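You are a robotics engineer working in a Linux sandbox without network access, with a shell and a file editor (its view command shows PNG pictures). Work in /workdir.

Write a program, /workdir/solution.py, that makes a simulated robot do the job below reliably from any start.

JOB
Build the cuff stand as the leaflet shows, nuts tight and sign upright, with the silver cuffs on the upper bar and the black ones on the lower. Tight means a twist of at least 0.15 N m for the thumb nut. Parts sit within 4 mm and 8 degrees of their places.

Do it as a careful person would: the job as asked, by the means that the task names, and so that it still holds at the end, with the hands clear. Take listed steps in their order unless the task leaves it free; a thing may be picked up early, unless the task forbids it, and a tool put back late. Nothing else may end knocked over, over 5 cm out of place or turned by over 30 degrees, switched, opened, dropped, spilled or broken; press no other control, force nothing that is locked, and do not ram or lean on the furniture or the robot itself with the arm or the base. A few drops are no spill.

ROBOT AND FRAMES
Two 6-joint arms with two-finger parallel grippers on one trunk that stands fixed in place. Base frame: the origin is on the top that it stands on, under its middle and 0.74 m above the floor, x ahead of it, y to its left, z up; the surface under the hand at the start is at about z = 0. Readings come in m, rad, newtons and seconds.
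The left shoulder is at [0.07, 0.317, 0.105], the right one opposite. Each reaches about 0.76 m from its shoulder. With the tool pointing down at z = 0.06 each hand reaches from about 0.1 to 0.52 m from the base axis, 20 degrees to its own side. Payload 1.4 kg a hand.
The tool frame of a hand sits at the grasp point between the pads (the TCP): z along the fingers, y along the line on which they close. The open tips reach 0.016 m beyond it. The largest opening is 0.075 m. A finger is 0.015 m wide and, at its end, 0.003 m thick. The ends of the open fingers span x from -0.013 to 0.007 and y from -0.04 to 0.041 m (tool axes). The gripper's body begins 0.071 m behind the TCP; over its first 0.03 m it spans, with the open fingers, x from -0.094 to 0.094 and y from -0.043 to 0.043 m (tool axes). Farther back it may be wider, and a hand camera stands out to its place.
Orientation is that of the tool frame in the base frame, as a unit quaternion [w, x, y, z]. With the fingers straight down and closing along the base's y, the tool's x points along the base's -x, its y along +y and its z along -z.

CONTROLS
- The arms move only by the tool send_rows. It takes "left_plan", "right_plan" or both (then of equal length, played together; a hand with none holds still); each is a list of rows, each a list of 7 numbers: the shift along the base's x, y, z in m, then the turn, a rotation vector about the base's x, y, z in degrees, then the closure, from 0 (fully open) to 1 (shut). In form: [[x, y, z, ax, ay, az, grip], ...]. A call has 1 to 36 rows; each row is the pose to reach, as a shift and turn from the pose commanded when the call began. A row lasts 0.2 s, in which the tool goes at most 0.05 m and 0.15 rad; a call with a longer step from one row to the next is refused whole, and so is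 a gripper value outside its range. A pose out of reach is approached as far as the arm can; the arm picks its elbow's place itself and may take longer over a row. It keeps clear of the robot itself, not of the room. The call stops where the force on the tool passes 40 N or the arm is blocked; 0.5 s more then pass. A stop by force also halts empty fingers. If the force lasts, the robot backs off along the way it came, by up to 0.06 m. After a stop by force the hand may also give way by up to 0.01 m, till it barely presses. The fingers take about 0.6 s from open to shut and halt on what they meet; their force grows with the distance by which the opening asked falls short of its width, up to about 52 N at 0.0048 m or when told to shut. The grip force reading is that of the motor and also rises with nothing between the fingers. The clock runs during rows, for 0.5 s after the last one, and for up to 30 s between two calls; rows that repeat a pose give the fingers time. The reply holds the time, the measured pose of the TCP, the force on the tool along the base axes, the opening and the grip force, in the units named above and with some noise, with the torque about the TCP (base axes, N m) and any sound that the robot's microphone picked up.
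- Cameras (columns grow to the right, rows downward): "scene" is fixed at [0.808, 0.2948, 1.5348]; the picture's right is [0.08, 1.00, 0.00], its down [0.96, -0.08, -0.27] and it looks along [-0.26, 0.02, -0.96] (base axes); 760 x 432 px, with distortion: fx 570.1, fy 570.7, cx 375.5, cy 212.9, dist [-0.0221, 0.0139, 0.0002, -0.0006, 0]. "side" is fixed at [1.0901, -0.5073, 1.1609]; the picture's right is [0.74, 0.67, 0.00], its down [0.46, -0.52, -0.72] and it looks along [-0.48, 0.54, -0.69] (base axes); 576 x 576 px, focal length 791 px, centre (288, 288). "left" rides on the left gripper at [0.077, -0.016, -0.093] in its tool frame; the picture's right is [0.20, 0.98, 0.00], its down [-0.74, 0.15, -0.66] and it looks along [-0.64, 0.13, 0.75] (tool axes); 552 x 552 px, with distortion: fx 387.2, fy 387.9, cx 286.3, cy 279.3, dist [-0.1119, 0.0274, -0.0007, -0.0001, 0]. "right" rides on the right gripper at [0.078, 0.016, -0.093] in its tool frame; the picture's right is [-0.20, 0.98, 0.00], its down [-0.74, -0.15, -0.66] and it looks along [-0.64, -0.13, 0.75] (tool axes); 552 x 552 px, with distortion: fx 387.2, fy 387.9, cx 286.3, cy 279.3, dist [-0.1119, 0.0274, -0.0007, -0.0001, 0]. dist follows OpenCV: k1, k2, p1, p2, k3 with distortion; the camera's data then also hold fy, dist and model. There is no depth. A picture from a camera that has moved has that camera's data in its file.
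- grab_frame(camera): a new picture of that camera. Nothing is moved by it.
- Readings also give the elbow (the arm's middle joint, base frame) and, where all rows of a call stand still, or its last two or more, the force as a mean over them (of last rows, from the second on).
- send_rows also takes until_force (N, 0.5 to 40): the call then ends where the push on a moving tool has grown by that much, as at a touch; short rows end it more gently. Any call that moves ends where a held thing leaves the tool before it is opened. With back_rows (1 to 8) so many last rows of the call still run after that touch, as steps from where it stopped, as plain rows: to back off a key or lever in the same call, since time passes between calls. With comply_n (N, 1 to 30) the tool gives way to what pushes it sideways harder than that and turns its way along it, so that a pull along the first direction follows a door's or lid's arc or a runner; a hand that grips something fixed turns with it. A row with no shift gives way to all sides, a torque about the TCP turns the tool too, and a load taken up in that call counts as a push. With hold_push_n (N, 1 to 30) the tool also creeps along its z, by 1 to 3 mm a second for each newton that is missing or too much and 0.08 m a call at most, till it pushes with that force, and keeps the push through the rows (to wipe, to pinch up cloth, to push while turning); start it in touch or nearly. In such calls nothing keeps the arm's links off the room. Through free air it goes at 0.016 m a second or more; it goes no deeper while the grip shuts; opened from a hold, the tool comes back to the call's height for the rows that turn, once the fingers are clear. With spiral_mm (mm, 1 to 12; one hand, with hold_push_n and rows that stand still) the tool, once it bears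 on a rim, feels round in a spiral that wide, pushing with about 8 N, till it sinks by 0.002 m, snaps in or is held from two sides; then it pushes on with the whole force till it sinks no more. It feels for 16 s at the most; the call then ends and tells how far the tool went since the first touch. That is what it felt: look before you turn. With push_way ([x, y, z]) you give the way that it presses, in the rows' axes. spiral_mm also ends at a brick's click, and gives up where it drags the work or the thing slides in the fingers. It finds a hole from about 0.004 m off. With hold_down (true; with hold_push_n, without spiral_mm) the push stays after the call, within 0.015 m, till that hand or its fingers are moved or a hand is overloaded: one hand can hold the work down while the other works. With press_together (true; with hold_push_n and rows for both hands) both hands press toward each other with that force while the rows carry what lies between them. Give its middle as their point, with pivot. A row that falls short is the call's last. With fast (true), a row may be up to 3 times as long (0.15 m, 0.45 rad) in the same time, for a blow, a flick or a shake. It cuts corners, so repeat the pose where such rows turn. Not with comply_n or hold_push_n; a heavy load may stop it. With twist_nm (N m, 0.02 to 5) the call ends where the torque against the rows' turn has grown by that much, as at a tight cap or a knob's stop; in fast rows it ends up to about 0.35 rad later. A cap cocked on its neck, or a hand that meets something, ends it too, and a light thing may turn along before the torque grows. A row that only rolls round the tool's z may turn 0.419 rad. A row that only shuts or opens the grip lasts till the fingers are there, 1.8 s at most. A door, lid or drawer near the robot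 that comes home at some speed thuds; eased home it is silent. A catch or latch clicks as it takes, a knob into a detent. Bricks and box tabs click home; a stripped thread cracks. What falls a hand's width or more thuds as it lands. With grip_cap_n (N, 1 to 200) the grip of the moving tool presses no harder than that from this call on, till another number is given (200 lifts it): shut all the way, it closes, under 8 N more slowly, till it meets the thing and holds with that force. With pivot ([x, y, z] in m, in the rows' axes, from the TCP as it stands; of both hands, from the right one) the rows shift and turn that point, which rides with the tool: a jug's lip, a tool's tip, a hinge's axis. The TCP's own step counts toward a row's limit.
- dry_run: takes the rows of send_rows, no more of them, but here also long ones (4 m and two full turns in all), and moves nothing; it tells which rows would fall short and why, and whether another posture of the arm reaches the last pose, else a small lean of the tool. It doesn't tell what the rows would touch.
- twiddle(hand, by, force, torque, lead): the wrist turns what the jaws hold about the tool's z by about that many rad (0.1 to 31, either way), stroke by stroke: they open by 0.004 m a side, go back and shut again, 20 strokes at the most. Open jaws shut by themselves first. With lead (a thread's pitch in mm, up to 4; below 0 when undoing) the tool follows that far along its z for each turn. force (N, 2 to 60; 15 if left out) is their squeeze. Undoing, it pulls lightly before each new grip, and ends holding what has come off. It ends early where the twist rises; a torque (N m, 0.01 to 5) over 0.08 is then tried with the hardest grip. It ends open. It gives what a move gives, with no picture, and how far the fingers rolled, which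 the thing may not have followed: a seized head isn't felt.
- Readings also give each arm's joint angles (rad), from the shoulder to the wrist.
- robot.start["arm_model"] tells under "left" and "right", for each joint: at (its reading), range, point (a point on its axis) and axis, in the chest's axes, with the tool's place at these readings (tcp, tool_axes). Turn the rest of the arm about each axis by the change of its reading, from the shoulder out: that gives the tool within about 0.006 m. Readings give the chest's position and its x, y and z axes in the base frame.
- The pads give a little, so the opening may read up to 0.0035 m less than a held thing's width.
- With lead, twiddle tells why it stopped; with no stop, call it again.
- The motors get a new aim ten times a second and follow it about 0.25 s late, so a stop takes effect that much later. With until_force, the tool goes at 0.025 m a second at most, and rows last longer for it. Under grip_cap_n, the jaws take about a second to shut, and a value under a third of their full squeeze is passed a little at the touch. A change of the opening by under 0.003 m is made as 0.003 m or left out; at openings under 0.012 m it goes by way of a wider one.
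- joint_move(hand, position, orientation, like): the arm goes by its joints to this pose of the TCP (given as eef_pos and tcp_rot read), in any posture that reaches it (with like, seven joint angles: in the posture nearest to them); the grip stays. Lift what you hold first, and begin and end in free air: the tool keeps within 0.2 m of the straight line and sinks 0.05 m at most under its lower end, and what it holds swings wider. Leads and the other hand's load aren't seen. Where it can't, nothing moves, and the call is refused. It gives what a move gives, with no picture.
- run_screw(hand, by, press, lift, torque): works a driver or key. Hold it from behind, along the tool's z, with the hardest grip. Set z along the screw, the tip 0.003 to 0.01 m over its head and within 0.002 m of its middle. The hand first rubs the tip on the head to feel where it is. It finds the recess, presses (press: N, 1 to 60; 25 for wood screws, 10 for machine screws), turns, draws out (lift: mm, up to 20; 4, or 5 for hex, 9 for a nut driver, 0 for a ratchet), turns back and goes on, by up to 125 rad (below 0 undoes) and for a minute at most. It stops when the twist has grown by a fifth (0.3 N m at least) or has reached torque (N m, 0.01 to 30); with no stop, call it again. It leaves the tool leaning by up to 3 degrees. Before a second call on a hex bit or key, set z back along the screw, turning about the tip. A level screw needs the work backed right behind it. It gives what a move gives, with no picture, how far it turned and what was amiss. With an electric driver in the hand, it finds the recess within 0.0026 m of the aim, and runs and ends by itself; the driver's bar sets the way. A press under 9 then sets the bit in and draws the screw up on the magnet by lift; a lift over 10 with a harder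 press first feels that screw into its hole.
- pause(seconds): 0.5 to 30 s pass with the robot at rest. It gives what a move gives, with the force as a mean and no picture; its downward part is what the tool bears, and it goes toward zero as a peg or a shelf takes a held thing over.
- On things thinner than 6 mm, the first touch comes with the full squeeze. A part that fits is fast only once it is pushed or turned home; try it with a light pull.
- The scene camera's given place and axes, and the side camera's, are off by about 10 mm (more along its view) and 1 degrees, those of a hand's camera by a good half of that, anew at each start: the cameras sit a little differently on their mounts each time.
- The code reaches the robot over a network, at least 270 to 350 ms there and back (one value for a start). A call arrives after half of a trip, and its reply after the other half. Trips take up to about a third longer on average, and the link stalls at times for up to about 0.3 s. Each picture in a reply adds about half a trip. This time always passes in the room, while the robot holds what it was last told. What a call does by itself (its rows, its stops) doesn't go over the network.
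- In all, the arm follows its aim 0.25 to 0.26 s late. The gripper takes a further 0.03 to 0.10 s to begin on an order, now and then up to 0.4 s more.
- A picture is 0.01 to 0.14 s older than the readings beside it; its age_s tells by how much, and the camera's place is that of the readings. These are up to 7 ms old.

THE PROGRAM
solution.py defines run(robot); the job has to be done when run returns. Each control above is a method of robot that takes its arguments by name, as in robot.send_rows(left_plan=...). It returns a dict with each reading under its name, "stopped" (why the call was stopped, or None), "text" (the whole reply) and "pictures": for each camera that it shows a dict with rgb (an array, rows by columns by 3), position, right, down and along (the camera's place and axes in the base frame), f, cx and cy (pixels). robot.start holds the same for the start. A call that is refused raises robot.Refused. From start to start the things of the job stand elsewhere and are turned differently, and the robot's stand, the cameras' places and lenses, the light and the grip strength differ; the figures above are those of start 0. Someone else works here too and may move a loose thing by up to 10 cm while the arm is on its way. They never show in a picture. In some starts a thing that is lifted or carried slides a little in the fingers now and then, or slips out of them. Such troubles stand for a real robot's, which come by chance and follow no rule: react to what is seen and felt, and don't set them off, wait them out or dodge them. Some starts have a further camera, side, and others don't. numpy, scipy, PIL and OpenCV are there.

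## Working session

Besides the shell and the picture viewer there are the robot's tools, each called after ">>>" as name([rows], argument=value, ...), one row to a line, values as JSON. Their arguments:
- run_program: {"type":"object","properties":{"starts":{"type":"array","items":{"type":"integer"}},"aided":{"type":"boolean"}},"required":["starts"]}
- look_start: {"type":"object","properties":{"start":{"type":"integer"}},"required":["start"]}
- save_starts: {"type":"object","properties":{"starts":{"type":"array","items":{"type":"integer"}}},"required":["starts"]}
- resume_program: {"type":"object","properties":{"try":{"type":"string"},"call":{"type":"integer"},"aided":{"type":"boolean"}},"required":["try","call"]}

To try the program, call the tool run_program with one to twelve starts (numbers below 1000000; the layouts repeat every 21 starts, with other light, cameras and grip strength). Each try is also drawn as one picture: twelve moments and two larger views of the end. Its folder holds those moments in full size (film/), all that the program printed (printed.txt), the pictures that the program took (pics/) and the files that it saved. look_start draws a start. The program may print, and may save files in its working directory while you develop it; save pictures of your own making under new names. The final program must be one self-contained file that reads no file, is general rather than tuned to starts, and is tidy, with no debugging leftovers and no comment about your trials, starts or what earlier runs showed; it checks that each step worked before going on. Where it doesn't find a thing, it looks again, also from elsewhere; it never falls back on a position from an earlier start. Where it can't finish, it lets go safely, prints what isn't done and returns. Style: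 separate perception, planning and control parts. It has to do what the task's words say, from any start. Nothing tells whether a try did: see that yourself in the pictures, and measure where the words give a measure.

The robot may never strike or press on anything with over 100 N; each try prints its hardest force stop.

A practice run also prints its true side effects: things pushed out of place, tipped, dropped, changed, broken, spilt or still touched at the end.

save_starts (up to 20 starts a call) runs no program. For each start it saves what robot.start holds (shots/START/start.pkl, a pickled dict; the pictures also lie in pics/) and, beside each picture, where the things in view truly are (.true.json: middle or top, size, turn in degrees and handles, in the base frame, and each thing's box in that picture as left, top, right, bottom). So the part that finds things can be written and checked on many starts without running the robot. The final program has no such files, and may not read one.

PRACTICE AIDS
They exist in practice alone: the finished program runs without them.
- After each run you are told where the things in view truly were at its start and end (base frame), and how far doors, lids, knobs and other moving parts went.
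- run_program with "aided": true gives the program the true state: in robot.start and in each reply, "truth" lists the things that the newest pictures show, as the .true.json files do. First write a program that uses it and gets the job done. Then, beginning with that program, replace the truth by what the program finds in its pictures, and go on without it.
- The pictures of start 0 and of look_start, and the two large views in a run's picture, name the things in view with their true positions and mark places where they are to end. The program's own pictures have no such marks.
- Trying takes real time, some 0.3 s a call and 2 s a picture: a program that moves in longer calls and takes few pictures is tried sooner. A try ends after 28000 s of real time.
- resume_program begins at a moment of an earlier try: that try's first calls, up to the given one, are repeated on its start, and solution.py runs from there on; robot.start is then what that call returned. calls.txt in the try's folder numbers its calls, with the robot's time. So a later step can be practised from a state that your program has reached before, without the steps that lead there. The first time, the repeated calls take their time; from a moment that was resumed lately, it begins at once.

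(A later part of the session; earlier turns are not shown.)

View /workdir/dev/m.png

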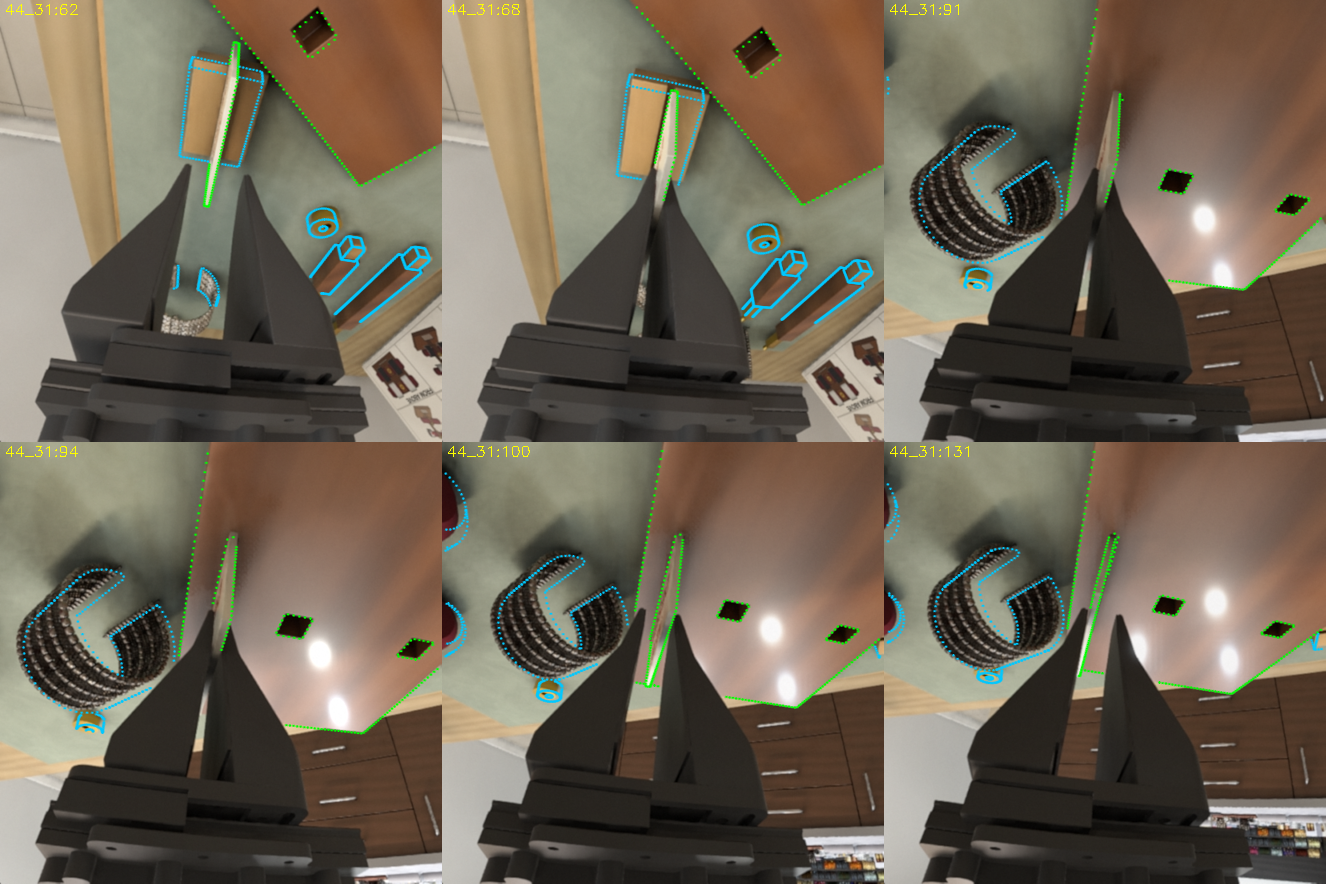

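```bash
cd /workdir; ls; wc -l src/*
```

```text
dev
old
pics
runs
shots
solution.py
src
start0
      0 src/__pycache__
      5 src/_head.txt
    233 src/a_geometry.py
    163 src/b_arm.py
    271 src/c_vision.py
    237 src/d_parts.py
    123 src/e2_eyes.py
    259 src/e3_finding.py
    191 src/e_belief.py
    553 src/f_planning.py
    115 src/g_control.py
    387 src/h_skills.py
    253 src/i_job.py
   2790 total
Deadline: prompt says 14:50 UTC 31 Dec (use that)
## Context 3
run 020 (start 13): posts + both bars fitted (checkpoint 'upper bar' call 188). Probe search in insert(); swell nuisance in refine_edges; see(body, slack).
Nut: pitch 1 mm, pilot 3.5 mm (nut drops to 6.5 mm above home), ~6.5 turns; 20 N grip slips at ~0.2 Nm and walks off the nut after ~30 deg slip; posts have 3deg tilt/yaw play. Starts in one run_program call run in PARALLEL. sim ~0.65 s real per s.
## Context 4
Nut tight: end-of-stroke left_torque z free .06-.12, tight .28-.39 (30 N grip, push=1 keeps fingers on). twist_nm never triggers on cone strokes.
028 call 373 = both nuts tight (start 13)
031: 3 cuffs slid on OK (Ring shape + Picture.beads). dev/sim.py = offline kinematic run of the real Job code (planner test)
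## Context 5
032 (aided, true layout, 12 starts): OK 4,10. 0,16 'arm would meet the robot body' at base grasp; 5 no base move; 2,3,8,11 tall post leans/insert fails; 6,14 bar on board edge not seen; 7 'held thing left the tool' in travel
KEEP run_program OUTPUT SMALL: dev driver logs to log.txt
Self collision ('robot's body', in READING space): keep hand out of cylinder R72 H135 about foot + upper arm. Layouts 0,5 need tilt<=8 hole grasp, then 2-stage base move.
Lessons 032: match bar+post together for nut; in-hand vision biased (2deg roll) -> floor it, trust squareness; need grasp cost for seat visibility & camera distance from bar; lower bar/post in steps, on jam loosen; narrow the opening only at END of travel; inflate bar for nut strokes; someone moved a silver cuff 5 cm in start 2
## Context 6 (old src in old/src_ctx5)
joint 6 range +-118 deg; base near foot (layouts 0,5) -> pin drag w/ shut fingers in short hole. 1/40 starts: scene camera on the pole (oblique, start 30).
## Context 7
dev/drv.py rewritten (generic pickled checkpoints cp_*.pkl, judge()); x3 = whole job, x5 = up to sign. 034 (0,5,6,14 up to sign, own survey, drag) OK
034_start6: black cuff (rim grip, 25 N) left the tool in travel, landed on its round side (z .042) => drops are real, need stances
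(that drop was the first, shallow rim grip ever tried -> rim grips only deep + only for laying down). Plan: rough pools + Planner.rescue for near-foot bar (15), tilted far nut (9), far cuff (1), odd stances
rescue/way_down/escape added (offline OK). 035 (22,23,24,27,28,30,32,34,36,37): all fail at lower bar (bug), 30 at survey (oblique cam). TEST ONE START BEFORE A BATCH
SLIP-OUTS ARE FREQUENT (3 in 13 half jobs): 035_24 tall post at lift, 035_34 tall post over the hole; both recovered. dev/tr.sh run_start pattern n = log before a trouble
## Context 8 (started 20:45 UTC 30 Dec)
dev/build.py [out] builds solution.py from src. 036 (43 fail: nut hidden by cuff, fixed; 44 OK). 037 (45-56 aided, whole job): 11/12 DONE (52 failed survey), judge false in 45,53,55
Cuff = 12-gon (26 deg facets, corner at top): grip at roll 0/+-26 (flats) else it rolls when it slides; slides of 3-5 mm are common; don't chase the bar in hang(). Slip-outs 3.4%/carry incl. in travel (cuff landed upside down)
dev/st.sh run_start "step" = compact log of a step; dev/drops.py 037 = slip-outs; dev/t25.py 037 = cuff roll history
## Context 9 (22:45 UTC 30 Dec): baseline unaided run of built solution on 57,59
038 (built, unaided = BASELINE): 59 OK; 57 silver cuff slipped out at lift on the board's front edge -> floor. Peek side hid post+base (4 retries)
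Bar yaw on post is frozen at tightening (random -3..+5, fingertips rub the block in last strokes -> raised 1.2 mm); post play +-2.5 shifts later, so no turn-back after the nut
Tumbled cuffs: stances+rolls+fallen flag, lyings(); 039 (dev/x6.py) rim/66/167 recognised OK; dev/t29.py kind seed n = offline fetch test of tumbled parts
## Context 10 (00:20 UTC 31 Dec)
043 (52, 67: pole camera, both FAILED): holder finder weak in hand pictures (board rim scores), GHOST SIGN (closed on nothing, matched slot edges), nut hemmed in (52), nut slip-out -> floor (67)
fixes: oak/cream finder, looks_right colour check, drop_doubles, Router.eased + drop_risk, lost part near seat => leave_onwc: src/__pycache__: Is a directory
```

```bash
cd /workdir; cat src/h_skills.py
```

```text
from g_control import *  # dev


# ----------------------------------------------------------------------------------------------
# Control: the skills, each of which looks before it acts and checks afterwards
# ----------------------------------------------------------------------------------------------

# Places (mm) to try around the aim: along the hand camera's view, where it is least sure, and across.
PROBES = np.array([(0, 0), (-2, 0), (2, 0), (0, 1.5), (0, -1.5), (-4, 0), (4, 0), (0, 0), (-2, 1.5), (2, -1.5), (2, 1.5),
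                   (-2, -1.5)])
NUT_OPENING = 0.035
STIFF, TIGHT = 0.12, 0.3  # N m beyond the wrist's own friction


class Worker:
    def __init__(self, robot):
        arm = Arm(robot.start['arm_model']['left'], np.array(robot.start['chest position']))
        self.belief = Belief(arm, arm.backward(read_pose(robot.start)), read_pose(robot.start, 'right'))
        self.eyes, self.scout = Eyes(robot, self.belief), Scout(robot, self.belief)
        self.planner, self.hand = Planner(self.belief), Hand(robot, self.belief)
        self.held = self.grasp = None
        self.way_out, self.out_opening = [], None

    # Getting about

    def held_balls(self):
        return self.held.balls if self.held else None

    def tool_for(self, T, seat=None):
        """The tool's pose that puts the held part at T, in the world or on a seat."""
        return (T if seat is None else self.belief.where(seat) @ T) @ inverse(self.held.T)

    def travel(self, posture, opening=None):
        if np.isnan(posture).any():
            raise Trouble('a pose is out of reach')
        route = self.planner.route(self.hand.posture, posture, max(self.belief.opening, opening or 0), self.held_balls())
        self.way_out = []
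        self.hand.trim *= 0
        self.hand.follow(route, self.held.kind.pace if self.held else 0.95, opening)

    def come_near(self, T, opening=None):
        """Travels to where work among the things begins, and makes sure that none has been moved to there."""
        self.travel(self.hand.posture_for(T), opening)
        self.scout.notice_moves()
        for body in self.belief.stock:
            if body.state == SIGHTED and apart(body.T, T)[0] < 0.2:
                raise Trouble(f'the {body.name} seems to have been moved')

    def has_lost_part(self):
        self.hand.grip(0, self.hand.squeeze)
        return self.belief.opening < 0.3 * self.grasp.width

    def back_out(self):
        """After trouble: forgets a part that has been lost, and goes back the way the hand came."""
        hand, way = self.hand, self.way_out
        if self.held and self.has_lost_part():
            self.scout.give_up_on(self.held)
            self.held, self.belief.load = None, 0.0
        if way:
            nearest = np.argmin([np.dot(apart(hand.T, T), (1, 0.1)) for T in way])
            self.way_out = []
            hand.line(*way[nearest:], opening=None if self.held else self.out_opening)
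        if self.held is self.belief.base:
            self.release_base(self.belief.where(self.held))

    # Looking

    def look(self, *bodies):
        """Takes a picture, learns the arm's errors from it, and tells for each body whether it shows."""
        belief, eyes = self.belief, self.eyes
        eyes.snap()
        if not self.held and belief.opening > 0.03:
            eyes.see_fingers()
        if belief.base.state == SURE and belief.base not in bodies and eyes.share_in_view(belief.base) > 0.15:
            eyes.see(belief.base)
        return [eyes.see(body) for body in bodies]

    def look_toward(self, point, distance, body=None, **view):
        self.travel(self.planner.viewpoint(point, self.hand.posture, distance, body, self.held_balls(), **view))
        self.look()

    def look_at(self, body, distance=0.2, **view):
        self.look_toward(carry(self.belief.where(body), body.kind.shape.corners.mean(0)), distance, body, **view)

    def look_at_seat(self, seat, degrees):
        """Looks at a seat, or at its post and bar, which may have shifted in their play by about so much."""
        belief = self.belief
        post = seat.parent if seat.kind is BAR else seat
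        parts = [post, *(body for body in belief.things() if body.kind is BAR and body.parent is post)]
        if isinstance(post.kind, Post):
            for body in parts:
                belief.loosen(body, spread(0.05, degrees if body is post else (0, 0, degrees)))
        return any(self.look(*parts[::-1]))

    def doubt(self, body):
        """A thing may not be as it was believed to be, so it has to be looked at anew."""
        body = body.parent if body.parent is self.belief.holder else body
        self.belief.loosen(body, level_spread(self.belief.where(body), (12, 12, 0), (0, 0, 5)))
        body.state, body.fallen = SIGHTED, True

    def distrust(self, body, complaint):
        self.doubt(body)
        raise Trouble(complaint)

    # Taking and letting go

    def grab(self, body, grasp):
        """Closes the fingers on a part."""
        belief, hand = self.belief, self.hand
        if self.held:
            raise Trouble(f'the {self.held.name} is still in the hand')
        before = belief.where(body)
        self.come_near(before @ grasp.T @ shift(z=-BACK_OFF), grasp.opening)
        self.look()
        if not self.eyes.see_lying(body) and self.eyes.share_in_view(body) > 0.2:
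            self.distrust(body, f'the {body.name} is not where it was')
        if apart(before, belief.where(body))[1] > 35 * DEG or not self.planner.can_take(body, grasp):
            raise Trouble(f'the {body.name} lies otherwise than it seemed')
        self.way_out, self.out_opening = [hand.wanted], grasp.opening
        hand.settle(belief.where(body) @ grasp.T @ shift(z=-0.02), 1.5 * MM, 1)
        hand.line(belief.where(body) @ grasp.T)
        hand.grip(0, body.kind.squeeze)
        if not -min(0.005, grasp.width / 2) < belief.opening - grasp.width < 0.002:
            self.distrust(body, f'the fingers did not close on the {body.name}')
        belief.attach(body, belief.hand)
        self.held, self.grasp, belief.load = body, grasp, body.kind.weight
        belief.loosen(body, self.in_fingers((0.5, 3, 0.5), (3, 0.5, 3)))
        self.square(1)

    def take(self, body, grasp):
        """Grips a part, lifts it a little, and sees how it sits in the fingers."""
        self.grab(body, grasp)
        self.way_out = [shift(z=LIFT) @ self.hand.wanted]
        self.hand.line(*self.way_out)
        self.look()
        self.check_hold()

    def square(self, degrees):
        """Takes in that closing has brought the held part square between the pads, to within so much."""
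        frame = self.belief.between(self.belief.hand, self.held) @ self.grasp.T
        self.belief.observe(frame, pose(), np.linalg.inv(spread((500, 0.4, 500), (degrees, 500, degrees))))

    def in_fingers(self, shifts_mm, turns_deg):
        """A spread of the held part that is given in the tool's axes."""
        A = adjoint(inverse(self.held.T))
        return A @ spread(shifts_mm, turns_deg) @ A.T

    def check_hold(self):
        """Finds in the last picture how the held part sits, allowing for a slide."""
        self.belief.loosen(self.held, self.in_fingers(*self.held.kind.creep))
        if not any(self.eyes.see(self.held, self.in_fingers((4 * k, 0.3, 4 * k), (k, 6 * k, k))) for k in (1, 3)):
            raise Trouble(f'the {self.held.name} does not show in the fingers')
        if self.held.kind.flat:
            self.square(0.35)

    def let_go(self, T, covariance, seat=None):
        """Opens the fingers a little, leaving the part at T, and backs them away."""
        belief, hand, body = self.belief, self.hand, self.held
        self.held, belief.load = None, 0.0
        belief.place(body, T, covariance, seat)
        self.way_out, self.out_opening = [hand.wanted @ shift(z=-0.035)], min(self.grasp.width + LET_GO, FULL_OPENING)
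        hand.grip(self.out_opening)
        hand.line(*self.way_out)

    def set_down(self, way):
        hand, body = self.hand, self.held
        self.come_near(self.tool_for(way[0]))
        self.look()
        self.check_hold()
        self.way_out = [hand.wanted]
        hand.settle(self.tool_for(shift(z=0.005) @ way[-1]), 1.5 * MM, 1)
        hand.line(self.tool_for(shift(z=-0.001) @ way[-1]))
        self.let_go(way[-1], level_spread(way[-1], (2.5, 2.5, 0.3), (0.3, 0.3, 3)))
        self.look()
        if not self.eyes.see_lying(body):
            self.doubt(body)

    def put_back(self):
        """Frees the hand: the sign goes back into its holder, another part to a free place."""
        belief = self.belief
        if self.held is belief.sign:
            self.insert(belief.holder, self.way_on(belief.holder, INTO_HOLDER))
            self.let_go(INTO_HOLDER[-1], SIGN.play, belief.holder)
        elif self.held:
            self.set_down(self.planner.lay_down(self.held, self.grasp))

    # Moving the base

    def dip_into_base(self, grasp, aside=0.0):
        """Lowers the fingertips into the base's holes, so far aside from the aim; tells how deep they are."""
        hand, base = self.hand, self.belief.base
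        aim = grasp.T @ shift(x=aside)
        for height in (0.004, -0.008):
            if not self.look(base)[0]:
                self.distrust(base, 'the base is not where it was')
            self.way_out, self.out_opening = [shift(z=0.03) @ base.T @ aim], grasp.opening
            (hand.settle if height > 0 else hand.line)(shift(z=height) @ base.T @ aim)
        print('sunk', (base.T @ aim - hand.T)[2, 3])  # dev
        return (base.T @ aim - hand.T)[2, 3]

    def drag_base(self, plan):
        hand, base = self.hand, self.belief.base
        self.come_near(shift(z=0.03) @ base.T @ plan.grasp.T, 0.0)
        if self.dip_into_base(plan.grasp) < 0.003:
            raise Trouble('the fingertips did not get into the hole of the base')
        start, pull, moved = hand.T, (plan.way[-1] - plan.way[0])[:3, 3], 0
        for lead in (0.02 * unit(pull) + 0.002 * Z, 0):
            hand.line(pose(pull - moved + lead) @ hand.wanted)
            moved = (hand.T - start)[:3, 3] * [1, 1, 0]
        print('dragged', moved, pull)  # dev
        hand.line(pose(moved) @ start)
        self.release_base(pose(moved) @ base.T)

    def carry_base(self, plan):
        belief, hand, base, grasp = self.belief, self.hand, self.belief.base, plan.grasp
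        self.come_near(shift(z=0.03) @ base.T @ grasp.T, grasp.opening)
        for aside in (0, 0, 1.5 * MM, -1.5 * MM):
            self.dip_into_base(grasp, aside)
            hand.grip(0, BASE.squeeze)
            if abs(belief.opening - grasp.width) < 0.003:
                break
            hand.line(*self.way_out, opening=grasp.opening)
        else:
            raise Trouble('the fingertips did not get into the holes of the base')
        belief.attach(base, belief.hand)
        self.held, self.grasp, belief.load = base, grasp, BASE.weight
        tools = [self.tool_for(T) for T in plan.way]
        self.way_out = tools[-2::-1]
        hand.line(tools[1])
        hand.line(*tools[2:-1], pace=0.5)
        hand.line(shift(z=0.001) @ tools[-1])
        self.release_base(plan.way[-1])

    def release_base(self, T):
        """Takes the fingertips out of the base, which stands at about T, and finds it anew."""
        belief, hand, base = self.belief, self.hand, self.belief.base
        if self.held:
            self.held, belief.load = None, 0.0
            hand.line(shift(z=-0.001) @ hand.wanted, opening=HOLE_OPENING)
        level = shift(*T[:2, 3], BOARD_TOP) @ turn(Z, heading(T[:3, 0])) @ BASE.rest
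        belief.place(base, level, spread((4, 4, 0.3), (0.2, 0.2, 3)))
        self.way_out = []
        hand.line(shift(z=0.04) @ hand.wanted)
        if not self.look(base)[0]:
            self.distrust(base, 'the base is not where it was put')

    # Fitting parts; ways are in the seat's axes

    def way_on(self, seat, way):
        """That twin of a way which suits the held part as it sits in the fingers."""
        at = self.belief.where(seat)
        return inverse(at) @ self.planner.way_for(self.held, [at @ way @ twin for twin in self.held.kind.twins])

    def shortfall(self, seat, place):
        """How far the held part is from a place on the seat."""
        return (inverse(self.belief.where(seat)) @ self.belief.where(self.held) - place)[:3, 3]

    def sight_in(self, seat, degrees=0.2):
        """Looks at the held part and its seat together."""
        seen = self.look_at_seat(seat, degrees)
        self.check_hold()
        return seen

    def approach(self, seat, way):
        """Brings the held part to the start of its way. A bar halts beside it first, as it hides its post from there."""
        belief, eyes, start = self.belief, self.eyes, self.tool_for(way[0], seat)
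        self.come_near(self.planner.beside(start, self.held, seat) if self.held.kind is BAR else start)
        if not self.sight_in(seat, 1):
            if eyes.share_in_view(seat) > 0.15 or (eyes.share_in_view(belief.base) > 0.15 and not eyes.see(belief.base)):
                self.distrust(seat if seat.parent is None else belief.base, f'the {seat.name} is not where it was')
        self.planner.way_for(self.held, [belief.where(seat) @ way])
        self.out_opening = None
        if self.held.kind is BAR:
            self.hand.line(self.tool_for(way[0], seat))

    def line_up(self, seat, place, within, tries=3):
        """Brings the held part to a place in free air; tells whether it is seen to be there."""
        for _ in range(tries):
            self.hand.settle(self.tool_for(place, seat), 0.6 * within, 2)
            self.sight_in(seat)
            print('off', self.shortfall(seat, place) * 1000, motion_between(self.belief.where(seat) @ place, self.belief.where(self.held))[3:] / DEG)  # dev
            if np.linalg.norm(self.shortfall(seat, place)) < within:
                return True
        return False

    def insert(self, seat, way):
        """Lowers the held part into or over its seat, trying places around the aim till it enters."""
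        hand, (above, near, _, home) = self.hand, way[:4]
        travel = near[2, 3] - home[2, 3] - 0.003
        probe = min(0.005, travel + 0.0005)
        self.approach(seat, way)
        across = unit((inverse(self.belief.where(seat)) @ hand.T)[:3, 1] * [1, 1, 0])
        for ahead, aside in 0.7 * PROBES[:, ::-1] if self.held.kind is SIGN else PROBES:
            off = pose((ahead * np.cross(Z, across) + aside * across) * MM)
            self.way_out = [self.tool_for(off @ above, seat)]
            self.line_up(seat, off @ near, 1.5 * MM)
            inside = shift(z=-0.003 - probe) @ off @ near
            hand.line(self.tool_for(inside, seat), pace=0.1)
            print('entered', ahead, aside, self.shortfall(seat, inside) * 1000)  # dev
            if self.shortfall(seat, inside)[2] < probe / 2 and self.push_home(seat, off @ home) < max(travel / 2, 0.002):
                return
            hand.line(self.tool_for(shift(z=0.002) @ off @ near, seat))
        raise Trouble(f'the {self.held.name} does not go in')

    def push_home(self, seat, home):
        """Lowers a part that has entered by small steps, stopping where it sticks; tells how high it has stayed."""
        height = self.shortfall(seat, home)[2]
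        for _ in range(2):
            for aim in np.linspace(height, -0.003, int(max(height, 0) / 0.009) + 2)[1:]:
                self.hand.line(self.tool_for(shift(z=aim) @ home, seat), pace=0.2)
                if self.shortfall(seat, home)[2] > aim + 0.004:
                    break
            self.sight_in(seat, 0.5)
            height = self.shortfall(seat, home)[2]
            print('home', self.shortfall(seat, home) * 1000)  # dev
            if height < 0.002:
                break
        self.hand.line(self.tool_for(shift(z=height - 0.001) @ home, seat))
        return height

    def slide_on(self, bar, way):
        """Slides the held cuff over the end of a bar to its place."""
        self.approach(bar, way)
        self.way_out = [self.tool_for(place, bar) for place in way[3::-1]]
        for place in way[1:3]:
            if not self.line_up(bar, place, 0.0025):
                raise Trouble(f'the {self.held.name} does not slide on')
        self.hang(bar, way)

    def hang(self, bar, way):
        """Centres the cuff round the bar, as it would roll from anywhere else, and lowers it till it all but hangs."""
        self.line_up(bar, way[-2], 1.2 * MM, 4)
        self.hand.settle(self.tool_for(shift(z=0.0015) @ way[-1], bar), 0.6 * MM, 2)

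    def start_thread(self, post, way):
        self.hand.line(*(self.tool_for(place, post) for place in way[4:]), pace=0.6, push=2)

    def screw_down(self, nut, post):
        """Turns a nut down its stud, stroke by stroke, till it sits on the bar and bears the twist."""
        belief, hand = self.belief, self.hand
        (stroke, door), twists, stiff = self.planner.nut_stroke(nut), [], False
        descent = shift(z=-PITCH * MM * (len(stroke) - 1) * STROKE_STEP / (2 * np.pi))
        home = (post.kind.body + BAR_WIDTH + NUT_HEIGHT / 2) * MM

        def tools(first, last):
            return pose(belief.where(nut)[:3, 3]) @ stroke[np.linspace(first, last, abs(last - first) // 3 + 2, dtype=int)]

        def find_nut(degrees):
            belief.loosen(nut, spread((0.15, 0.15, 0.5), 0.1))
            self.look_at_seat(post, degrees)
            if not self.eyes.see(nut, spread((3, 3, 2), 2)):
                raise Trouble(f'the {nut.name} does not show on its stud')

        self.travel(hand.posture_for(tools(door, door)[0] @ shift(z=-0.03)), NUT_OPENING)
        find_nut(1)
        self.way_out, self.out_opening = [*tools(0, door), hand.wanted], NUT_OPENING
        hand.line(tools(door, door)[0])
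        hand.line(*tools(door, 0), pace=0.95)
        for count in range(round(1.5 * THREAD * MM / -descent[2, 3])):
            if stiff or count % 4 == 0:
                find_nut(1)
                print('STROKE', count, nut.T[:3, 3] * 1000, home, np.round(twists, 2))  # dev
                hand.line(tools(0, 0)[0])
            down = nut.T[2, 3] < home + 0.002
            if down and (stiff or not twists) and self.bears_twist(belief.where(nut)[:3, 3], twists):
                break
            hand.squeeze = NUT.squeeze
            hand.line(*tools(0, len(stroke) - 1), pace=0.95, opening=0, push=1)
            twists.append(hand.reply['left_torque'][2])
            stiff = twists[-1] > np.median(twists) + STIFF or nut.T[2, 3] < home - 0.001
            nut.T = nut.T if stiff else descent @ nut.T
            hand.line(*tools(len(stroke) - 1, 0), pace=0.95, opening=NUT_OPENING)
        else:
            raise Trouble(f'the {nut.name} does not get tight')
        hand.line(*tools(0, door), pace=0.95, opening=NUT_OPENING)
        hand.line(hand.wanted @ shift(z=-0.03))

    def bears_twist(self, centre, free_twists):
        """With the hardest grip, twists the nut on by small steps; tells whether it has stood firm."""
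        hand, friction = self.hand, np.median(free_twists) if len(free_twists) > 3 else 0.1
        hand.grip(0)
        for _ in range(12):
            hand.line(pose(centre) @ turn(Z, -2 * DEG) @ pose(-centre) @ hand.wanted)
            if hand.reply['left_torque'][2] > friction + TIGHT:
                return True
        hand.grip(NUT_OPENING)
        return False
```

```bash
cd /workdir; cat src/i_job.py; cat src/g_control.py
```

```text
from h_skills import *  # dev


# ----------------------------------------------------------------------------------------------
# The job. Each step can be begun again after trouble, and goes on from how things then stand
# ----------------------------------------------------------------------------------------------

TRIES = 6
LOOKOUTS = [(0.3, -0.22, 0), (0.3, 0.28, 0), (0.33, 0.03, 0)]  # spots to look toward, from the arm's foot
PLACE_TOLERANCE, TURN_TOLERANCE = 0.004, 8 * DEG


class Job(Worker):
    def __init__(self, robot):
        super().__init__(robot)
        self.first_picture = Picture(robot.start['pictures']['scene'])
        self.fitted = {'base': self.belief.base}

    # Knowing where things are

    def survey(self):
        self.scout.search(self.first_picture, self.belief.scene)
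        posture = self.hand.posture
        self.hand.follow([np.r_[max(posture[0], -20 * DEG), posture[1:]]], pace=0.6)
        self.take_stock()

    def take_stock(self):
        """Makes sure of where each loose thing lies, looking from place after place for what is missing."""
        belief, scout = self.belief, self.scout
        self.confirm_sighted()
        scout.mistakes = []
        for strictness, lookout in itertools.product((1, 0.55), LOOKOUTS):
            if scout.missing():
                self.look_toward(belief.arm.foot + lookout, 0.3)
                scout.search(scout.scene_picture(), belief.scene, strictness)
                scout.search(self.eyes.picture, belief.camera, strictness)
                self.confirm_sighted()
        for body in scout.missing():
            if body is not belief.holder or belief.sign.parent is body:
                raise Trouble(f'a {body.name} is nowhere to be found')

    def confirm_sighted(self):
        """Takes a closer look at all that was only sighted; at the base first, which tells the arm's errors best."""
        belief = self.belief
        while belief.base.state != MISSING:
            waiting = [body for body in belief.stock if body.state == SIGHTED]
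            if not waiting:
                break
            body = min(waiting, key=lambda body: (body is not belief.base, apart(belief.where(body), self.hand.T)[0]))
            for distance in (0.22, 0.19):
                if body.state == SIGHTED:
                    self.look_at(body, distance)
                    self.recognise(body)
            if body.state == SIGHTED:
                self.scout.give_up_on(body)
            for other in waiting if belief.base.state == SURE else []:
                close = other.state == SIGHTED and apart(belief.where(other), belief.where(belief.camera))[0] < 0.3
                if close and self.eyes.share_in_view(other) > 0.85:
                    self.recognise(other)
        for body in belief.stock:
            if body.fallen and body.kind.rolls and body.state == SURE:
                body.fallen = False
                self.look_at(body, 0.17, along=2 * belief.where(body)[:3, 0])
                self.eyes.see_lying(body)

    def recognise(self, body):
        sign, before = self.belief.sign, self.belief.snapshot()
        if self.eyes.recognise(body) and (sign.parent is not body or body.kind is BASE or self.eyes.see(sign)):
            body.state = SURE
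            self.scout.drop_doubles(body)
        else:
            self.belief.restore(before)

    def loose(self, kind):
        return [body for body in self.belief.things() if body.kind is kind and body not in self.fitted.values()]

    # Getting ready

    def place_base(self):
        planner = self.planner
        for _ in range(4):
            self.take_stock()
            if planner.handy(self.belief.base.T):
                return
            plan = planner.base_move()
            if plan.grasp:
                return self.carry_base(plan)
            self.drag_base(planner.base_drag())
        raise Trouble('there is no way to turn the base')

    def shift_part(self, body, plan):
        self.take(body, plan.grasp)
        self.set_down(plan.way)
        self.confirm_sighted()

    def make_room(self):
        """Lays aside the parts that are hard to get at, or will be once the stand has grown."""
        base, planner = self.belief.base, self.planner
        self.take_stock()
        last_steps = {step.kind: (ways, built) for step, ways, built in imagined(base.T) if step.kind is not SIGN}
        for kind, (ways, built) in last_steps.items():
            for body in self.loose(kind):
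                later = planner.room(body).plus(built)
                if planner.take_strain(body, later) > 5:
                    plan = planner.regrasp(kind, body.T, ways, planner.room(body), later)
                    plan = plan if plan.cost < 7 else min(plan, planner.rescue(body, later), key=lambda plan: plan.cost)
                    print('aside', body.name, planner.take_strain(body, later), plan.cost)  # dev
                    if plan.grasp:
                        self.shift_part(body, plan)

    # The leaflet's steps

    def fetch(self, step):
        """Takes up a part for the step in a grasp that serves it, if need be by laying it down once."""
        belief, planner = self.belief, self.planner
        for turn_count in range(4):
            self.take_stock()
            ways = [belief.where(self.fitted[step.seat]) @ step.way @ twin for twin in step.kind.twins]
            parts = [(body, belief.where(body), planner.room(body)) for body in self.loose(step.kind)]
            plan, body = best_of((planner.transfer(step.kind, T, ways, room), body) for body, T, room in parts)
            print('direct', plan.cost)  # dev
            if step.kind is not SIGN and plan.cost > 4 + 3 * turn_count:
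                detour, other = best_of((planner.regrasp(step.kind, T, ways, room, room), body) for body, T, room in parts)
                print('detour', detour.cost)  # dev
                if not (plan.grasp or detour.grasp):
                    detour, other = best_of((planner.rescue(body, room), body) for body, _, room in parts)
                    print('detour rescue', detour.cost)  # dev
                if detour.cost + 1 < plan.cost:
                    self.shift_part(other, detour)
                    continue
            if plan.grasp:
                return self.take(body, plan.grasp)
            break
        raise Trouble(f'there is no way to take the {step.name}')

    def put_on(self, step):
        seat = self.fitted[step.seat]
        if not (self.held and self.held.kind is step.kind):
            self.fetch(step)
        way = self.way_on(seat, step.way)
        try:
            (self.slide_on if isinstance(step.kind, Cuff) else self.insert)(seat, way)
            if step.kind is NUT:
                self.start_thread(seat, way)
        except Trouble:
            on_its_way = np.linalg.norm(self.shortfall(seat, way[3])) < apart(way[1], way[3])[0] + 0.002
            if not (on_its_way and self.has_lost_part()):
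                raise
        self.leave_on(step)

    def leave_on(self, step):
        self.fitted[step.name] = self.held
        self.let_go(step.way[-1], step.kind.play, self.fitted[step.seat])

    def misfit(self, step):
        """How far a fitted part is seen to be from its place, as a share of what the job allows."""
        body, seat = self.fitted[step.name], self.fitted[step.seat]
        for distance in (None, 0.17, 0.22):
            if distance:
                self.look_at(body, distance)
            self.look_at_seat(seat, 0.5)
            if self.eyes.share_in_view(body) > 0.2 and self.eyes.see(body, spread((6, 6, 8), 8)):
                break
        else:
            self.scout.give_up_on(self.fitted.pop(step.name))
            raise Trouble(f'the {step.name} is not on the stand')
        body.state, off = SURE, motion_between(step.way[-1], body.T)
        print('fitted', off * np.repeat([1000, 57.3], 3))  # dev
        if isinstance(step.kind, Cuff):
            return max(abs(off[0]) / PLACE_TOLERANCE, abs(off[3]) / TURN_TOLERANCE)
        if np.hypot(*off[:2]) > 0.006:
            self.belief.attach(self.fitted.pop(step.name), None)
            raise Trouble(f'the {step.name} has missed its place')
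        return 0.0 if step.kind is NUT else off[2] / PLACE_TOLERANCE

    def adjust(self, step):
        """Takes hold of a part that sits amiss, and puts it right."""
        belief, body, seat = self.belief, self.fitted[step.name], self.fitted[step.seat]
        ways = [belief.where(seat) @ step.way[-2:]]
        plan = self.planner.transfer(step.kind, belief.where(body), ways, self.planner.room(body))
        if not plan.grasp:
            raise Trouble(f'the {step.name} sits amiss and is out of reach')
        self.grab(body, plan.grasp)
        try:
            self.sight_in(seat, 0.5)
            self.hang(seat, step.way) if isinstance(step.kind, Cuff) else self.push_home(seat, step.way[-1])
        finally:
            self.leave_on(step)

    def fit(self, step):
        if step.name not in self.fitted:
            self.put_on(step)
        for allowed in (0.65, 0.65, 1.0):
            if self.misfit(step) < allowed:
                break
            self.adjust(step)
        else:
            raise Trouble(f'the {step.name} does not sit right')
        if step.kind is NUT:
            self.screw_down(self.fitted[step.name], self.fitted[step.seat])

    def inspect(self):
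        """Looks once more at the parts that no nut holds, and puts right what has shifted."""
        for step in LEAFLET[::-1]:
            if step.kind is SIGN or isinstance(step.kind, Cuff):
                self.fit(step)

    # The whole

    def steps(self):
        return [('finding the parts', self.survey), ('placing the base', self.place_base), ('making room', self.make_room),
                *((step.name, functools.partial(self.fit, step)) for step in LEAFLET), ('last check', self.inspect)]

    def recover(self):
        self.back_out()
        try:
            self.confirm_sighted()
            self.put_back()
        except Trouble:
            self.back_out()

    def attempt(self, name, action):
        """Tries a step till it has worked; tells whether it has."""
        for count in range(TRIES):
            try:
                if count:
                    self.recover()
                action()
                return True
            except Trouble as trouble:
                print(f'{name}: {trouble}')
                import traceback, sys; traceback.print_exc(file=sys.stdout)  # dev
        return False

    def withdraw(self):
        """Frees the hand and raises it, well away from the stand."""
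        self.recover()
        base = self.belief.base
        right_of_arm = base.T is not None and base.T[1, 3] < self.belief.arm.foot[1]
        self.travel(np.r_[(-35 if right_of_arm else 45) * DEG, Router.RAISED[1:]])

    def do(self):
        """Does the job as far as it can; gives the names of the steps that are not done."""
        steps = self.steps()
        while steps and self.attempt(*steps[0]):
            del steps[0]
        self.attempt('withdrawing', self.withdraw)
        return [name for name, _ in steps]


def run(robot):
    undone = Job(robot).do()
    print('Not done: ' + ', '.join(undone) if undone else 'The cuff stand is built.')
from f_planning import *  # dev
VERBOSE = True  # dev


# ----------------------------------------------------------------------------------------------
# Control: rows for the left hand. Postures and poses are the true ones, as the belief has them
# ----------------------------------------------------------------------------------------------

def read_pose(reply, side='left'):
    return pose(reply[f'{side}_eef_pos'], Rotation.from_quat(np.roll(reply[f'{side}_tcp_rot'], -1)).as_matrix())


class Hand:
    ROW_SHIFT, ROW_TURN, MOST_ROWS = 0.045, 0.14, 36
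    SOFTNESS = 1 / np.array([300, 300, 300, 13, 13, 13])

    def __init__(self, robot, belief):
        self.robot, self.belief, self.arm = robot, belief, belief.arm
        self._read(robot.start)
        self._take_measured_pose()
        self.asked_opening, self.squeeze = belief.opening, 200

    def _read(self, reply):
        self.reply = reply
        self.belief.arrive(self.arm.backward(read_pose(reply)))
        self.belief.opening = reply['left_width']

    def _take_measured_pose(self):
        self.aim, self.target, self.trim = read_pose(self.reply), self.belief.posture, np.zeros(6)

    @property
    def T(self):
        return self.belief.where(self.belief.hand)

    @property
    def wanted(self):
        """The pose that the tool was last sent to."""
        return self.belief.stand @ self.arm.forward(self.belief.true_postures(self.target))

    @property
    def posture(self):
        return self.belief.true_postures(self.belief.posture)

    def posture_for(self, T):
        return self.arm.backward(inverse(self.belief.stand) @ T)

    def play(self, readings, opening=None, push=0.0, midway=False):
        """One row for each posture, given as the joints are to read it. The fingers move first, or midway."""
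        openings = np.full(len(readings), self.asked_opening)
        if opening not in (None, self.asked_opening):
            if not midway:
                readings, openings = [self.target, *readings], np.r_[opening, openings]
            openings[max(len(readings) // 2 - 1, 0) * midway:] = self.asked_opening = opening
        readings, closures = np.array(readings), np.clip(1 - openings / FULL_OPENING, 0, 1)
        load = self.belief.load - push / 9.81
        sag = self.SOFTNESS * (self.arm.weight_torques(readings, load) - self.arm.weight_torques(readings, 0))
        aims = self.arm.forward(readings + self.trim - sag)
        for first in range(0, len(aims), self.MOST_ROWS):
            part = slice(first, first + self.MOST_ROWS)
            rows = [[*(T[:3, 3] - self.aim[:3, 3]), *rotation_vector(T[:3, :3] @ self.aim[:3, :3].T) / DEG, closure]
                    for T, closure in zip(aims[part], closures[part])]
            try:
                reply = self.robot.send_rows(left_plan=np.array(rows).tolist(), grip_cap_n=self.squeeze)
            except self.robot.Refused as refusal:
                raise Trouble(f'a move was refused ({refusal})') from None
            self._read(reply)
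            if VERBOSE: print('     >', len(rows), 'rows t', reply['time'], 'trail', np.round(motion_between(self.arm.forward(readings[part][-1]), read_pose(reply))[:3] @ read_pose(reply)[:3, :3].T * 1000, 1), np.round((self.belief.posture - readings[part][-1]) / DEG, 1), 'F', reply['left_contact_force'], 'T', reply['left_torque'], 'w', reply['left_width'], reply['left_grip_force'], *[l for l in reply['text'].split('\n') if not l.startswith(('left_', 'right_', 'chest', 'time', 'left joints allow'))])  # dev
            self.aim, self.target = aims[part][-1], readings[part][-1]
            if reply['stopped'] or 'as far as the arm can' in reply['text']:
                self._take_measured_pose()
                raise Trouble(f"the arm was stopped ({reply['stopped'] or 'out of reach'})")

    def paced(self, corners, pace):
        """Rows that lead through these postures, starting and ending gently."""
        fine = np.vstack([corners[0], *(np.linspace(a, b, int(np.abs(b - a).max() / 0.01) + 2)[1:]
                                        for a, b in zip(corners, corners[1:]))])
        tools = self.arm.forward(fine)
        moved = np.linalg.norm(np.diff(tools[:, :3, 3], axis=0), axis=1)
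        turned = np.linalg.norm(np.diff(tools[:, :3, :3], axis=0), axis=(1, 2)) / np.sqrt(2)
        way = np.r_[0, np.cumsum(np.maximum(moved / self.ROW_SHIFT, turned / self.ROW_TURN) / pace + 1e-9)]
        count = int(way[-1] + 2.7)
        speeds = np.minimum(np.minimum(np.arange(count), np.arange(count)[::-1]) * 0.4 + 0.4, 1)
        marks = np.cumsum(speeds) / speeds.sum() * way[-1]
        return np.stack([np.interp(marks, way, joint) for joint in fine.T], axis=1)

    def follow(self, postures, pace=0.95, opening=None):
        """Moves straight in the joints' space from posture to posture, slowing down at each."""
        corners = [self.target, *self.belief.readings_for(np.array(postures))]
        self.play(np.vstack([self.paced(pair, pace) for pair in zip(corners, corners[1:])]), opening, midway=True)

    def line(self, *poses, pace=0.3, opening=None, push=0.0):
        """Moves the tool along straight lines through the poses."""
        steps = [blend(A, B, share) for A, B in zip((self.wanted, *poses), poses) for share in np.linspace(0, 1, 7)[1:]]
        postures = self.posture_for(np.array(steps))
        if np.isnan(postures).any():
            raise Trouble('a pose is out of reach')
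        self.play(self.paced([self.target, *self.belief.readings_for(postures)], pace), opening, push)

    def learn_trim(self, share=0.6):
        """In free air: from now on, lead the soft joints by a share of what they trail."""
        self.trim = np.clip(self.trim + share * (self.target - self.belief.posture), -0.05, 0.05)

    def settle(self, T, within=0.9 * MM, tries=3):
        """Brings the tool to the pose in free air."""
        self.line(T)
        for _ in range(tries):
            distance, angle = apart(self.T, T)
            if distance < within and angle < within / 0.08:
                break
            self.learn_trim(0.7)
            self.line(T)

    def grip(self, opening, squeeze=200):
        self.squeeze = squeeze
        self.play([self.target], opening)
```

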